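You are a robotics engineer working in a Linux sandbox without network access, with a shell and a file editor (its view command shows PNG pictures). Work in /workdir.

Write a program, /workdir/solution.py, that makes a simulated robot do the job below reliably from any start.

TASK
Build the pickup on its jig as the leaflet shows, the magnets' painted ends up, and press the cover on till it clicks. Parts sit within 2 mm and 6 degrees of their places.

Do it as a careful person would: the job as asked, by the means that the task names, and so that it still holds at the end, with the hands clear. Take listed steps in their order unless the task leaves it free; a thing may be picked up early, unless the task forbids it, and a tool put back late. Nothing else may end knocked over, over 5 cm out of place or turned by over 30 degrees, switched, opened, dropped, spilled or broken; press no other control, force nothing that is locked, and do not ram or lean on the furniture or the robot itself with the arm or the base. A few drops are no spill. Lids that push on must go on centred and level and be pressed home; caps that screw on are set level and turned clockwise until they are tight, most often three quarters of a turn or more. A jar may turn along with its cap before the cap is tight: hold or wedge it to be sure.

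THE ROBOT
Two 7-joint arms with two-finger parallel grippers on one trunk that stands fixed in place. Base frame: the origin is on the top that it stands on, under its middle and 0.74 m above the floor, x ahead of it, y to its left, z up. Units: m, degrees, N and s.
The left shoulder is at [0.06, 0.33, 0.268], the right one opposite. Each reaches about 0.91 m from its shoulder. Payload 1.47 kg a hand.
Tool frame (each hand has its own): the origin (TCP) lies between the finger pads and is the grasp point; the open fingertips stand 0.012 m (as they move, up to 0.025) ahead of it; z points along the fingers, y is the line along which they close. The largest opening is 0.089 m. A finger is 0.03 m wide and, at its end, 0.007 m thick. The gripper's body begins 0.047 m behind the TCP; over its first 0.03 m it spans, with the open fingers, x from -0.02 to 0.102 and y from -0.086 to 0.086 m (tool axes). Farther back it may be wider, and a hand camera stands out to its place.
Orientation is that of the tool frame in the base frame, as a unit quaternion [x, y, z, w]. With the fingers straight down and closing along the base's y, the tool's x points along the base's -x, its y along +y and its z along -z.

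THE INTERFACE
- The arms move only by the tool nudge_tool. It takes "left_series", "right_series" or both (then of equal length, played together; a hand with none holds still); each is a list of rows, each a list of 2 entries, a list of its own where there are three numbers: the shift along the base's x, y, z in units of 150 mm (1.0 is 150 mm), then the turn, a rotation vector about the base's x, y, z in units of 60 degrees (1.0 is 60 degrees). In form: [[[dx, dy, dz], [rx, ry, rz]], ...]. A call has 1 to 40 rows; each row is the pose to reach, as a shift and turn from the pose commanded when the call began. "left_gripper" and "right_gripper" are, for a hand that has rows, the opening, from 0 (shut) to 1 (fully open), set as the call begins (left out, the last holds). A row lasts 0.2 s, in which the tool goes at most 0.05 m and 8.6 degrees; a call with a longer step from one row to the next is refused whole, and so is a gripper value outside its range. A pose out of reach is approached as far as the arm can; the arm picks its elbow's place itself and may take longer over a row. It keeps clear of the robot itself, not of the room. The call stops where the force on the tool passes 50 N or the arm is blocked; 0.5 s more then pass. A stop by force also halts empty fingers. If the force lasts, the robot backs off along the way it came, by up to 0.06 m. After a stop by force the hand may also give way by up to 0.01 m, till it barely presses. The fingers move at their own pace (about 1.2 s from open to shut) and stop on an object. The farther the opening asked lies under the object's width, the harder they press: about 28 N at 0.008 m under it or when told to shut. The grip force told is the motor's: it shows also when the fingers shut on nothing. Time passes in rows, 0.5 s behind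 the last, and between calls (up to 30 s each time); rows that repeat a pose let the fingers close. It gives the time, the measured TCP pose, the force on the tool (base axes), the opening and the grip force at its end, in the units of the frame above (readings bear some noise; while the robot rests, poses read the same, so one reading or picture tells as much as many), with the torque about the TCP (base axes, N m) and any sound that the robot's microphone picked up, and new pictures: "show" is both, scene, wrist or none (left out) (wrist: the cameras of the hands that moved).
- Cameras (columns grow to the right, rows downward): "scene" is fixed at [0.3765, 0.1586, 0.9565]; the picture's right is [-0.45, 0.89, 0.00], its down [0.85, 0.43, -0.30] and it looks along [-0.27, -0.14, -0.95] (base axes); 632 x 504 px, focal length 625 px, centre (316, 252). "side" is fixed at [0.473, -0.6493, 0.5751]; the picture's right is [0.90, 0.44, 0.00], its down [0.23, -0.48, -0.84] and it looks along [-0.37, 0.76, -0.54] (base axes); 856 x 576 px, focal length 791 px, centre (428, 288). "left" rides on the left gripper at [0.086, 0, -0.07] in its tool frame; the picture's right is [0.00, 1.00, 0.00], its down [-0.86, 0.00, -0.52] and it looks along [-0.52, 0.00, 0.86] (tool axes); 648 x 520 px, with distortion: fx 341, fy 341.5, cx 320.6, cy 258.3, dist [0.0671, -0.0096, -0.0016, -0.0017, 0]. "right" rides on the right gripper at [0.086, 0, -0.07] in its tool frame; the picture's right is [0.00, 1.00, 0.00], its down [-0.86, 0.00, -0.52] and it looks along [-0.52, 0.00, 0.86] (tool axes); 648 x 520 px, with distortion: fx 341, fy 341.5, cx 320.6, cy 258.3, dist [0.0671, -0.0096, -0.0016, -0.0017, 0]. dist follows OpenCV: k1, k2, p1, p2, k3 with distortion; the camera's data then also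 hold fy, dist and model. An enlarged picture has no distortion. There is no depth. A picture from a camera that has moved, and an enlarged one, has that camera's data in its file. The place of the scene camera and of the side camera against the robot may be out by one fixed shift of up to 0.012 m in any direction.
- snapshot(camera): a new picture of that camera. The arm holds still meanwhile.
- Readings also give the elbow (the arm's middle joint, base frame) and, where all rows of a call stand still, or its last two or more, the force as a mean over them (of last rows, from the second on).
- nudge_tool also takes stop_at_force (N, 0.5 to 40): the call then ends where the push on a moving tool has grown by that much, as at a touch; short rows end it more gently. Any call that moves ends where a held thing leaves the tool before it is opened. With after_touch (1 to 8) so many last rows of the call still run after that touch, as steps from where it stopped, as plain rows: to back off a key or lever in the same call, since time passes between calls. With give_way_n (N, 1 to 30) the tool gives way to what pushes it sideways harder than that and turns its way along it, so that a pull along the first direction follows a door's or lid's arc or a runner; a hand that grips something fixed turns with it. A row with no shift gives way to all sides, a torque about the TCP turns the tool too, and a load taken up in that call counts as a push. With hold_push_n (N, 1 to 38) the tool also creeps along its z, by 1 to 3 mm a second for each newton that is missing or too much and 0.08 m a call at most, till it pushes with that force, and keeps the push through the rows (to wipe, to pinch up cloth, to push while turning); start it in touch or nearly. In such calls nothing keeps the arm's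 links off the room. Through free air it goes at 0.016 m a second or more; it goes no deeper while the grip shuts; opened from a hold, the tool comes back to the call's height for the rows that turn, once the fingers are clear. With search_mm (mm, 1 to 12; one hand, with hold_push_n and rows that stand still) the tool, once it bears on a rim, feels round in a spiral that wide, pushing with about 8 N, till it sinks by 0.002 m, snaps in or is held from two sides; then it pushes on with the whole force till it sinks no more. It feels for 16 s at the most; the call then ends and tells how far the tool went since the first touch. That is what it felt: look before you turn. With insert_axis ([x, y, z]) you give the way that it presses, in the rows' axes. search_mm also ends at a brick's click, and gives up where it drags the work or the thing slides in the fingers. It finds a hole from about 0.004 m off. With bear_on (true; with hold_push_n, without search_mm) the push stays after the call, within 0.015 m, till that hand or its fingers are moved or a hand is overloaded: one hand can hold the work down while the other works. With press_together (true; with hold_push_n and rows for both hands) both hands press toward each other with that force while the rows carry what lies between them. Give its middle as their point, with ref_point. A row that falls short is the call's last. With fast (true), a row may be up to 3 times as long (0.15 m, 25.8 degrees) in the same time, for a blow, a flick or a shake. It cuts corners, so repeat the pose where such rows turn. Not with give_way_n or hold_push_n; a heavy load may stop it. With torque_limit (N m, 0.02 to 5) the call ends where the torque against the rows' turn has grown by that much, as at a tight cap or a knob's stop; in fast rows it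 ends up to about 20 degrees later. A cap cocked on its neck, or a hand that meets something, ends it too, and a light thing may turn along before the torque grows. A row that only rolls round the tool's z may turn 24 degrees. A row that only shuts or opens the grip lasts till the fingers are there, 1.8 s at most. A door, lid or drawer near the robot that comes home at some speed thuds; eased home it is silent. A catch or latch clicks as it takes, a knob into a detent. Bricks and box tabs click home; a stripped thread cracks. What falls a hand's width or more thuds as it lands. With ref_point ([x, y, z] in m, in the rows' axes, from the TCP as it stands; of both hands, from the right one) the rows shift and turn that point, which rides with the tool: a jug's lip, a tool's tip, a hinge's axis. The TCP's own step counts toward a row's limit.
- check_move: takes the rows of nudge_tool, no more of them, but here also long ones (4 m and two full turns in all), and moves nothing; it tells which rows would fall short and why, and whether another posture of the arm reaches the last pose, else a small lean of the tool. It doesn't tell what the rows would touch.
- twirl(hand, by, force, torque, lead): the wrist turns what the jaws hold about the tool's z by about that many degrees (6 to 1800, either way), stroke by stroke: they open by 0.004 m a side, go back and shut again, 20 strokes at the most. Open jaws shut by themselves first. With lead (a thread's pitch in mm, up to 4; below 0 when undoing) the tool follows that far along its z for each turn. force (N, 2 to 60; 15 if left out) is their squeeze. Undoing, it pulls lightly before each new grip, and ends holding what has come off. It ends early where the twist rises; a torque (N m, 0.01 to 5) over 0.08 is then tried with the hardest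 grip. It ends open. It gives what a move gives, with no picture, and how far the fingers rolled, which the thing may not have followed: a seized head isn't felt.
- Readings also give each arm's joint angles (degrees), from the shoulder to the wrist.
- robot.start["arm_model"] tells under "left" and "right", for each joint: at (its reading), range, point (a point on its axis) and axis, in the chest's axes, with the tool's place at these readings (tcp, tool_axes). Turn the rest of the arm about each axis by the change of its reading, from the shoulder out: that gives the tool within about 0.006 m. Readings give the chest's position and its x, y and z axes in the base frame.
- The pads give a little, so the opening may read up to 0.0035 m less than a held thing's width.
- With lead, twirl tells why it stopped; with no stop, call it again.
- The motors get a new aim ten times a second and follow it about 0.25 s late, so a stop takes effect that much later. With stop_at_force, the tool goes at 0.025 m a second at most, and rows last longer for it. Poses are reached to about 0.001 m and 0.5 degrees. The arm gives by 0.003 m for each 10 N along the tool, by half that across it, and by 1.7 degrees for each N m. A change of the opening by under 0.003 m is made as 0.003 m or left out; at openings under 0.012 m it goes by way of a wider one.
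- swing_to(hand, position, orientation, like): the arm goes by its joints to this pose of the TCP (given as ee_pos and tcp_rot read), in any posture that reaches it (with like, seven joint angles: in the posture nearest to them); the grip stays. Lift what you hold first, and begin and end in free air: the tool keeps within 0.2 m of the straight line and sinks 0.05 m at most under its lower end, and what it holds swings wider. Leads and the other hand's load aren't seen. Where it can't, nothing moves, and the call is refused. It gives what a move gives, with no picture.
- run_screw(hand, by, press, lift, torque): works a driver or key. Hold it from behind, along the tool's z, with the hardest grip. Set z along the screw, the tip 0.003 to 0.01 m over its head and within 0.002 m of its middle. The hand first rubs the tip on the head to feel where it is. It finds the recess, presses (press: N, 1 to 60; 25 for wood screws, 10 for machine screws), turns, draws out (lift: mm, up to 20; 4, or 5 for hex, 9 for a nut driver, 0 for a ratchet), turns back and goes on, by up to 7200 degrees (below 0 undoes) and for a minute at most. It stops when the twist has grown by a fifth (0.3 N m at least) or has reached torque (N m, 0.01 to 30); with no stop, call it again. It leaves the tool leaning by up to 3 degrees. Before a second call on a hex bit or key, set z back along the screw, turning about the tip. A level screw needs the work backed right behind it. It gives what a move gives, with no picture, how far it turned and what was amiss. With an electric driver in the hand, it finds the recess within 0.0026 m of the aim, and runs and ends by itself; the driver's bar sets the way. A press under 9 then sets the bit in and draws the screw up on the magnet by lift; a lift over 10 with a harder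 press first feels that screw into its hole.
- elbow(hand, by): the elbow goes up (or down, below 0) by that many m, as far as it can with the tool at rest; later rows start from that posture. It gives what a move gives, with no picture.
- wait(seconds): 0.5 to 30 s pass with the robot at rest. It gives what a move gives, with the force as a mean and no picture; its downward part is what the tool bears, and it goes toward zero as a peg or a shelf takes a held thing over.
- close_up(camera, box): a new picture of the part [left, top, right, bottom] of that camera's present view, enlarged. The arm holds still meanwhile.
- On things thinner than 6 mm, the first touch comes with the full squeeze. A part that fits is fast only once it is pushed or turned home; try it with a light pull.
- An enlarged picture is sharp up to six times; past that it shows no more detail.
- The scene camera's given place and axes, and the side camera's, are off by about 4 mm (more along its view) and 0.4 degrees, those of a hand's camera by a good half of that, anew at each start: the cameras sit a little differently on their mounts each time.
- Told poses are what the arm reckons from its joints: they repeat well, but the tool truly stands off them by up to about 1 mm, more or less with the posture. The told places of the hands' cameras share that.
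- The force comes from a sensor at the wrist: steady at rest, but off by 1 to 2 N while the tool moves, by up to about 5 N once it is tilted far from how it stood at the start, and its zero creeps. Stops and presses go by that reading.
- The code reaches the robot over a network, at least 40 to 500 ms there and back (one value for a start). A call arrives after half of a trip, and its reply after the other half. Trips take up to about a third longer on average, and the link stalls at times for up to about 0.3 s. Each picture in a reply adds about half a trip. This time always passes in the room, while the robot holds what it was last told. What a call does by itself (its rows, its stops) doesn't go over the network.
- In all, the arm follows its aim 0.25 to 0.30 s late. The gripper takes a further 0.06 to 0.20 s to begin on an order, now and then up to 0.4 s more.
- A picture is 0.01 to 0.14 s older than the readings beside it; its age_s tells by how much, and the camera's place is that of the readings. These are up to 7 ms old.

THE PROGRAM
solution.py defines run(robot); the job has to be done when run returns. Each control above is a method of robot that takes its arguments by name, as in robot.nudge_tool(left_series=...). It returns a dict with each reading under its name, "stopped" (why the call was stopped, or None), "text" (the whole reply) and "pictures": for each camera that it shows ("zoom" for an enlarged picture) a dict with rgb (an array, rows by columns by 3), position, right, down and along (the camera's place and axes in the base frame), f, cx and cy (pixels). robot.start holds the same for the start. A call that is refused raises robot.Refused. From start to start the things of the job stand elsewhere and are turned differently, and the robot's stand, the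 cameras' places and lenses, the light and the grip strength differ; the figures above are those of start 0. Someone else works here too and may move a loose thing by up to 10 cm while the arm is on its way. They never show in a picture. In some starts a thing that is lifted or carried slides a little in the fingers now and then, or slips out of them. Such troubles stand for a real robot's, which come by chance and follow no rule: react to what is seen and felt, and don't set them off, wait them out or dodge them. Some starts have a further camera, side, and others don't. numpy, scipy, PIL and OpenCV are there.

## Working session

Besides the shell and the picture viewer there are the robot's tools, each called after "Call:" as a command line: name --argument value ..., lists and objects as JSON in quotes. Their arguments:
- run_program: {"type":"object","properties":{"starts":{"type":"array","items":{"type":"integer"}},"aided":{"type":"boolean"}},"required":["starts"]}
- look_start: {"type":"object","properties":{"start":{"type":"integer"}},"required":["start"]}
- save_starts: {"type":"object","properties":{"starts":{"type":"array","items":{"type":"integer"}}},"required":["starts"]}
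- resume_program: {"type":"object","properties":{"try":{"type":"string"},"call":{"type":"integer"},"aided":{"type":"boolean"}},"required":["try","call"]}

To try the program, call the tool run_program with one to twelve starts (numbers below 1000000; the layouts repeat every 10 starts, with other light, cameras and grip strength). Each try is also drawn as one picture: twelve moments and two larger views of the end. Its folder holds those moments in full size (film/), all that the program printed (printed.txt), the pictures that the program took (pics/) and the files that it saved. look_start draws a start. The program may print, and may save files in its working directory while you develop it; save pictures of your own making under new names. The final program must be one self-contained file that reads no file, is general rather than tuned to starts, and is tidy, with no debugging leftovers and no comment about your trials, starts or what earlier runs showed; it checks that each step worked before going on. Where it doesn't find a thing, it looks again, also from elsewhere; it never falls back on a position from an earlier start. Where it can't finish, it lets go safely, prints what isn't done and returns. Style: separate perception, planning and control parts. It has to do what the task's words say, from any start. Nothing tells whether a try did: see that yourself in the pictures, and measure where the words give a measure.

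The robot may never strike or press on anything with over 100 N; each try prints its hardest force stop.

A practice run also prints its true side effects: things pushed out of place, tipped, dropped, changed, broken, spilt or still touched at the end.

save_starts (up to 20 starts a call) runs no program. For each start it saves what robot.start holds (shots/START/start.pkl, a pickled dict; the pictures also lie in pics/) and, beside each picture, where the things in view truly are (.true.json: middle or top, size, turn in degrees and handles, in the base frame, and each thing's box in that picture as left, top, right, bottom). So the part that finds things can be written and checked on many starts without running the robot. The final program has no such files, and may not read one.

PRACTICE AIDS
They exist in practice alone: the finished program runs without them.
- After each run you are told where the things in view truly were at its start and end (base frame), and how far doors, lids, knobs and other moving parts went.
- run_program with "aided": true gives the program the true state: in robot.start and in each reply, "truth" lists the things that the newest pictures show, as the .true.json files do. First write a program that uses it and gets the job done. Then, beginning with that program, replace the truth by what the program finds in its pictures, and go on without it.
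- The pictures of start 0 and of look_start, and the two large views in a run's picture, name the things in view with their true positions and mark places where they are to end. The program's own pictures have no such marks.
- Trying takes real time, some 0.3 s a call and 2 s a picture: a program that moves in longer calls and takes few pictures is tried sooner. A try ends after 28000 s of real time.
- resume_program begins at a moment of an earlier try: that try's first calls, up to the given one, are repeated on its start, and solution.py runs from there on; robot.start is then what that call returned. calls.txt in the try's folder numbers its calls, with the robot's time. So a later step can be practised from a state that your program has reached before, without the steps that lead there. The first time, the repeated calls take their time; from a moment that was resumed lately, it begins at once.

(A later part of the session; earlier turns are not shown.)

```bash
cd /workdir; ls; cat src/a_geometry.py; cat src/d_arm.py; cat dev2.py
```

```text
dev2.py
devlib.py
exp1.py
exp2.py
exp3.py
exp4.py
fit0.py
fit1.py
fit2.py
kin.py
mont.py
ov.py
pics
q1.pkl
q2.pkl
reach.py
runs
shots
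solution.py
src
start0
tr.py
"""Builds a single-coil pickup on its jig: base plate, bobbin, six pole magnets, cover.

Lengths are in millimetres and angles in degrees; poses are 4 x 4 matrices in the base frame.
The parts of this file: geometry, models of the things, perception, planning, control, the job.
"""
import itertools

import cv2
import numpy as np
from scipy.spatial.transform import Rotation

HANDS = ("left", "right")
UP = np.array([0.0, 0.0, 1.0])


class Trouble(Exception):
    """A step did not work out; the job may look again and try once more."""


# ======================================================================================
# Geometry
# ======================================================================================

def unit(v):
    v = np.asarray(v, float)
    return v / np.maximum(np.linalg.norm(v, axis=-1, keepdims=True), 1e-12)


def spin(axis, degrees):
    """Rotation matrices about the x, y or z axis, for one angle or an array of them."""
    a = np.radians(degrees)
    k = "xyz".index(axis)
    i, j = (k + 1) % 3, (k + 2) % 3
    R = np.zeros(np.shape(a) + (3, 3))
    R[..., k, k] = 1.0
    R[..., i, i] = R[..., j, j] = np.cos(a)
    R[..., j, i] = np.sin(a)
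    R[..., i, j] = -np.sin(a)
    return R


def rigid(position=(0, 0, 0), R=None):
    T = np.eye(4)
    T[:3, 3] = position
    if R is not None:
        T[:3, :3] = R
    return T


def flat(x, y, z, yaw):
    return rigid((x, y, z), spin("z", yaw))


def inverse(T):
    return rigid(-T[:3, :3].T @ T[:3, 3], T[:3, :3].T)


def carried(T, points):
    return np.asarray(points, float) @ T[:3, :3].T + T[:3, 3]


def shifted(T, shift):
    return rigid(T[:3, 3] + shift, T[:3, :3])


def raised(T, height):
    return shifted(T, UP * height)


def twist(v):
    """The pose for six numbers: a shift and a rotation vector."""
    return rigid(v[:3], Rotation.from_rotvec(v[3:], degrees=True).as_matrix())


def untwist(T):
    return np.r_[T[:3, 3], Rotation.from_matrix(T[:3, :3]).as_rotvec(degrees=True)]


def gap(A, B):
    """Shift and rotation vector, in base axes, that take pose A to pose B."""
    return np.r_[B[:3, 3] - A[:3, 3], untwist(rigid(R=B[:3, :3] @ A[:3, :3].T))[3:]]


def angle_between(a, b):
    return float(np.degrees(np.arccos(np.clip(unit(a) @ unit(b), -1, 1))))


def heading(v):
    return float(np.degrees(np.arctan2(v[1], v[0])))


def level_direction(degrees):
    return spin("z", degrees)[:, 0]


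def wrapped(degrees):
    return (degrees + 180.0) % 360.0 - 180.0


def axes_from(z, x_hint):
    """Rotation with that z axis and its x axis as near to the hint as can be."""
    z = unit(z)
    y = unit(np.cross(z, x_hint))
    return np.column_stack([np.cross(y, z), y, z])


def fingers_down(yaw, lean=0.0):
    """Tool rotation with the camera towards yaw; a positive lean takes the wrist that way too."""
    return axes_from(-UP, level_direction(yaw)) @ spin("y", -lean)


class Block:
    """An oriented box, grown by a radius: the shape of every obstacle."""

    def __init__(self, pose, low, high, radius=0.0):
        low, high = np.array(low, float), np.array(high, float)
        self.pose = pose @ rigid((low + high) / 2)
        self.half = (high - low) / 2
        self.radius = radius

    def distance(self, points):
        d = np.abs((points - self.pose[:3, 3]) @ self.pose[:3, :3]) - self.half
        outside = np.sqrt((np.maximum(d, 0) ** 2).sum(-1))
        return outside + np.minimum(d.max(-1), 0) - self.radius

    def hides(self, points, eye):
        """Which points have this block between themselves and the eye."""
        R, half = self.pose[:3, :3], self.half + self.radius
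        start = (points - self.pose[:3, 3]) @ R
        step = (eye - points) @ R
        step = np.where(np.abs(step) < 1e-9, 1e-9, step)
        a, b = (-half - start) / step, (half - start) / step
        enter, leave = np.minimum(a, b).max(-1), np.maximum(a, b).min(-1)
        return np.maximum(enter, 0) < np.minimum(leave, 1)


# ======================================================================================
# Planning: the robot's shape and reach
# ======================================================================================

def beads(start, end, radius, spacing=28.0):
    """Spheres (x, y, z, radius) strung from one point to another."""
    count = int(np.ceil(np.linalg.norm(np.subtract(end, start)) / spacing)) + 1
    return np.c_[np.linspace(start, end, count), np.full(count, float(radius))]


def hand_spheres(opening):
    """The gripper without its fingertips, with the camera, in the tool frame."""
    w = opening / 2
    parts = [beads((0, 0, -150), (0, 0, -120), 40), beads((40, 0, -112), (88, 0, -82), 11, 15),
             beads((99, -4, -78), (99, 4, -78), 21), beads((-42, -13, -107), (-42, 13, -107), 17),
             beads((-42, -13, -92), (-42, 13, -92), 17)]
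    for s in (-1, 1):
        parts += [beads((0, 20 * s, -110), (0, 26 * s, -72), 31),
                  beads((0, 48 * s, -66), (0, (w + 24) * s, tip_reach(opening) - 58), 17, 18),
                  beads((0, (w + 9) * s, tip_reach(opening) - 42), (0, (w + 4) * s, tip_reach(opening) - 28), 12, 14)]
    return np.vstack(parts)


class Arm:
    """Kinematics of one arm. Postures are arrays of seven joint angles, singly or in stacks."""

    UPPER = np.array([52.5, 0.0, 293.0])
    FORE = np.array([-77.5, 0.0, 342.5])
    WRIST_TO_TCP = np.array([-76.0, 0.0, 246.8])
    FLIP = np.diag([-1.0, -1.0, 1.0])
    LINKS = ((0, (0, 0, -240), (0, 0, -20), 46), (1, (0, -5, 0), (0, 30, 0), 51),
             (2, (0, 62, 0), (0, 62, 107), 47), (2, (0, 40, 122), (0, 0, 132), 46), (2, (0, 0, 160), (0, 0, 200), 45),
             (3, (15, 0, 230), (52, 0, 293), 46), (4, (0, -55, 0), (-62, -50, 89), 43),
             (4, (-77, -25, 115), (-77, 0, 190), 42), (5, (0, 20, -125), (0, 55, -75), 40),
             (5, (0, 55, -50), (0, 55, 0), 38), (6, (0, 0, 0), (-76, 0, 0), 42), (6, (-76, 0, 25), (-76, 0, 80), 41))

    def __init__(self, start, hand):
        model = start["arm_model"][hand]
        chest = np.array(start["chest axes"]).T
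        self.shoulder = 1000 * (chest @ model["point"][0] + start["chest position"])
        self.side = float(np.sign(model["axis"][0][2]))
        self.signs = np.array([self.side, 1.0] * 3 + [self.side])
        self.limits = np.array(model["range"])
        strings = [(link, beads(a, b, r) * [1, self.side, 1, 1]) for link, a, b, r in self.LINKS]
        self.link_of = np.concatenate([np.full(len(s), link) for link, s in strings])
        self.link_spheres = np.vstack([s for _, s in strings])

    def frames(self, postures):
        """Rotations and origins of the foot, the six links and the tool."""
        q = np.atleast_2d(postures) * self.signs
        R = [np.tile(np.eye(3), (len(q), 1, 1))]
        for i, axis in enumerate("zyzyzyz"):
            R.append(R[-1] @ spin(axis, q[:, i]))
        R[7] = R[7] @ self.FLIP
        shoulder = np.tile(self.shoulder, (len(q), 1))
        elbow = shoulder + R[3] @ self.UPPER
        wrist = elbow + R[4] @ self.FORE
        origins = [shoulder] * 4 + [elbow, wrist, wrist, wrist + R[6] @ self.WRIST_TO_TCP]
        return np.stack(R, 1), np.stack(origins, 1)

    def tool(self, posture):
        R, origins = self.frames(posture)
        return rigid(origins[0, 7], R[0, 7])

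    def spheres(self, postures, opening):
        """Centres, radii and link numbers of the spheres that enclose the arm and the hand."""
        hand = hand_spheres(opening)
        local = np.vstack([self.link_spheres, hand])
        link = np.r_[self.link_of, np.full(len(hand), 7)]
        R, origins = self.frames(postures)
        return origins[:, link] + np.einsum("nsij,sj->nsi", R[:, link], local[:, :3]), local[:, 3], link

    def margin(self, postures):
        """How far the nearest joint is from the end of its range."""
        return np.minimum(postures - self.limits[:, 0], self.limits[:, 1] - postures).min(-1)

    def postures(self, T, step=4.0):
        """All postures within range that reach a tool pose, for evenly spaced angles of the last joint."""
        q7 = np.arange(self.limits[6, 0] + 1, self.limits[6, 1], step)
        R6 = T[:3, :3] @ self.FLIP @ spin("z", -q7)
        reach = T[:3, 3] - R6 @ self.WRIST_TO_TCP - self.shoulder
        a, b = np.linalg.norm(self.UPPER), np.linalg.norm(self.FORE)
        cosine = ((reach ** 2).sum(1) - a * a - b * b) / (2 * a * b)
        q4 = angle_between(self.UPPER, self.FORE) + np.degrees(np.arccos(np.clip(cosine, -1, 1)))
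        in_forearm = spin("y", -q4) @ self.UPPER + self.FORE
        pitch_axis = R6[:, :, 1]
        across = reach - (reach * pitch_axis).sum(1, keepdims=True) * pitch_axis
        share = in_forearm[:, 2] / np.maximum(np.linalg.norm(across, axis=1), 1e-9)
        ok = (np.abs(cosine) < 1) & (np.abs(share) < 1)
        found = []
        for wrist_way, shoulder_way in itertools.product((1, -1), repeat=2):
            rest = wrist_way * np.sqrt(np.maximum(1 - share ** 2, 0))
            z = share[:, None] * unit(across) + rest[:, None] * np.cross(pitch_axis, unit(across))
            x = unit((reach - in_forearm[:, 2:] * z) * np.sign(in_forearm[:, :1]))
            R4 = np.stack([x, np.cross(z, x), z], 2)
            S, W, s = R4 @ spin("y", -q4), R4.transpose(0, 2, 1) @ R6, shoulder_way
            angles = np.degrees([np.arctan2(s * S[:, 1, 2], s * S[:, 0, 2]), s * np.arccos(np.clip(S[:, 2, 2], -1, 1)),
                                 np.arctan2(s * S[:, 2, 1], -s * S[:, 2, 0]), np.radians(q4),
                                 np.arctan2(-W[:, 0, 1], W[:, 1, 1]), np.arctan2(-W[:, 2, 0], W[:, 2, 2]),
                                 np.radians(q7)])
            found.append(angles.T[ok] * self.signs)
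        found = np.vstack(found)
        return found[self.margin(found) > 0]

    def follow(self, posture, T):
        """The posture that the arm drifts into on a straight move to a tool pose, or None if it cannot."""
        q = np.array(posture, float)
        for _ in range(60):
            R, origins = (a[0] for a in self.frames(q))
            error = gap(rigid(origins[7], R[7]), T)
            size = max(np.linalg.norm(error[:3]) / 15, np.linalg.norm(error[3:]) / 6)
            if size < 0.01:
                return q
            axes = np.array([R[i + 1][:, 1 if i % 2 else 2] for i in range(7)]) * self.signs[:, None]
            J = np.vstack([np.radians(np.cross(axes, origins[7] - origins[1:])).T, axes.T])
            q = q + J.T @ np.linalg.solve(J @ J.T + 1e-3 * np.eye(6), error / max(size, 1))
            if self.margin(q) < 0:
                return None
        return None
import pickle,time
np.set_printoptions(precision=2,suppress=True,linewidth=170)
CAM=rigid((85.5,0,-70.2),Rotation.from_matrix([[0,-0.8563,-0.5165],[1,0,0],[0,-0.5165,0.8563]]).as_matrix())
class D2:
    def __init__(s,robot):
        s.r=robot; s.last=dict(robot.start); s.log=[]; s.A={h:Arm(robot.start,h) for h in HANDS}
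    def note(s,r): s.last.update(r); return r
    def pose(s,h): return rigid(np.array(s.last[h+'_ee_pos'])*1e3,Rotation.from_quat(s.last[h+'_tcp_rot']).as_matrix())
    def q(s,h): return np.array(s.last[h+'_joint angles'])
    def rows(s,h,T,step=30):
        g=gap(s.pose(h),T); n=int(max(1,np.ceil(np.linalg.norm(g[:3])/step),np.ceil(np.linalg.norm(g[3:])/7.5)))
        return [[list(g[:3]*k/n/150),list(g[3:]*k/n/60)] for k in range(1,n+1)]
    def move(s,h,T,grip=None,step=30,hold=0,say=True,**kw):
        rows=s.rows(h,T,step); rows+=[rows[-1]]*hold; a={h+'_series':rows}
        if grip is not None: a[h+'_gripper']=grip/88.9
        r=s.note(s.r.nudge_tool(**a,**kw))
        if say: print('move',h,T[:3,3],'err',gap(T,s.pose(h)),(r['stopped'] or '')[:60],'F',r[h+'_force'],'w',r[h+'_grip_width'],r[h+'_gripper_force'],s.q(h).round(),r['t'])
        return r
    def swing(s,h,T,like):
        t0=time.time()
        try: r=s.note(s.r.swing_to(hand=h,position=list(T[:3,3]/1e3),orientation=list(Rotation.from_matrix(T[:3,:3]).as_quat()),like=list(map(float,like))))
        except s.r.Refused as e: print('REFUSED',h,T[:3,3],np.round(like),e,round(time.time()-t0,1)); return False
        print('swing',h,T[:3,3],'err',gap(T,s.pose(h)),r['stopped'],np.round(like),s.q(h).round(),r['t'],round(time.time()-t0,1)); return True
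    def near(s,h,T,q,margin=5):
        Q=s.A[h].postures(T,1); Q=Q[s.A[h].margin(Q)>margin]; return Q[np.abs(Q[:,:6]-np.array(q)[:6]).sum(1).argmin()]
    def go(s,h,T,q): return s.swing(h,T,s.near(h,T,q))
    def keep(s,p,h,tag): s.log.append(dict(p,cam=h,tag=tag,T=s.pose(h),w=s.last[h+'_grip_width']*1e3)); return p
    def snap(s,h,tag=''): return s.keep(s.r.snapshot(camera=h)['pictures'][h],h,tag)
    def zoom(s,h,X,size,tag=''):
        c=carried(inverse(s.pose(h)@CAM),X); u=np.array([320.6,258.3])+341*c[:2]/c[2]; half=max(54,341*size/2/c[2])*np.array([1,520/648]); u=np.clip(u,half,[648,520]-half)
        return s.keep(s.r.close_up(camera=h,box=[int(v) for v in np.r_[u-half,u+half]])['pictures']['zoom'],h,tag)
    def save(s): pickle.dump(s.log,open('log.pkl','wb'))
def tip_reach(w): return 25-55+np.sqrt(55**2-(w/2-9)**2)
```

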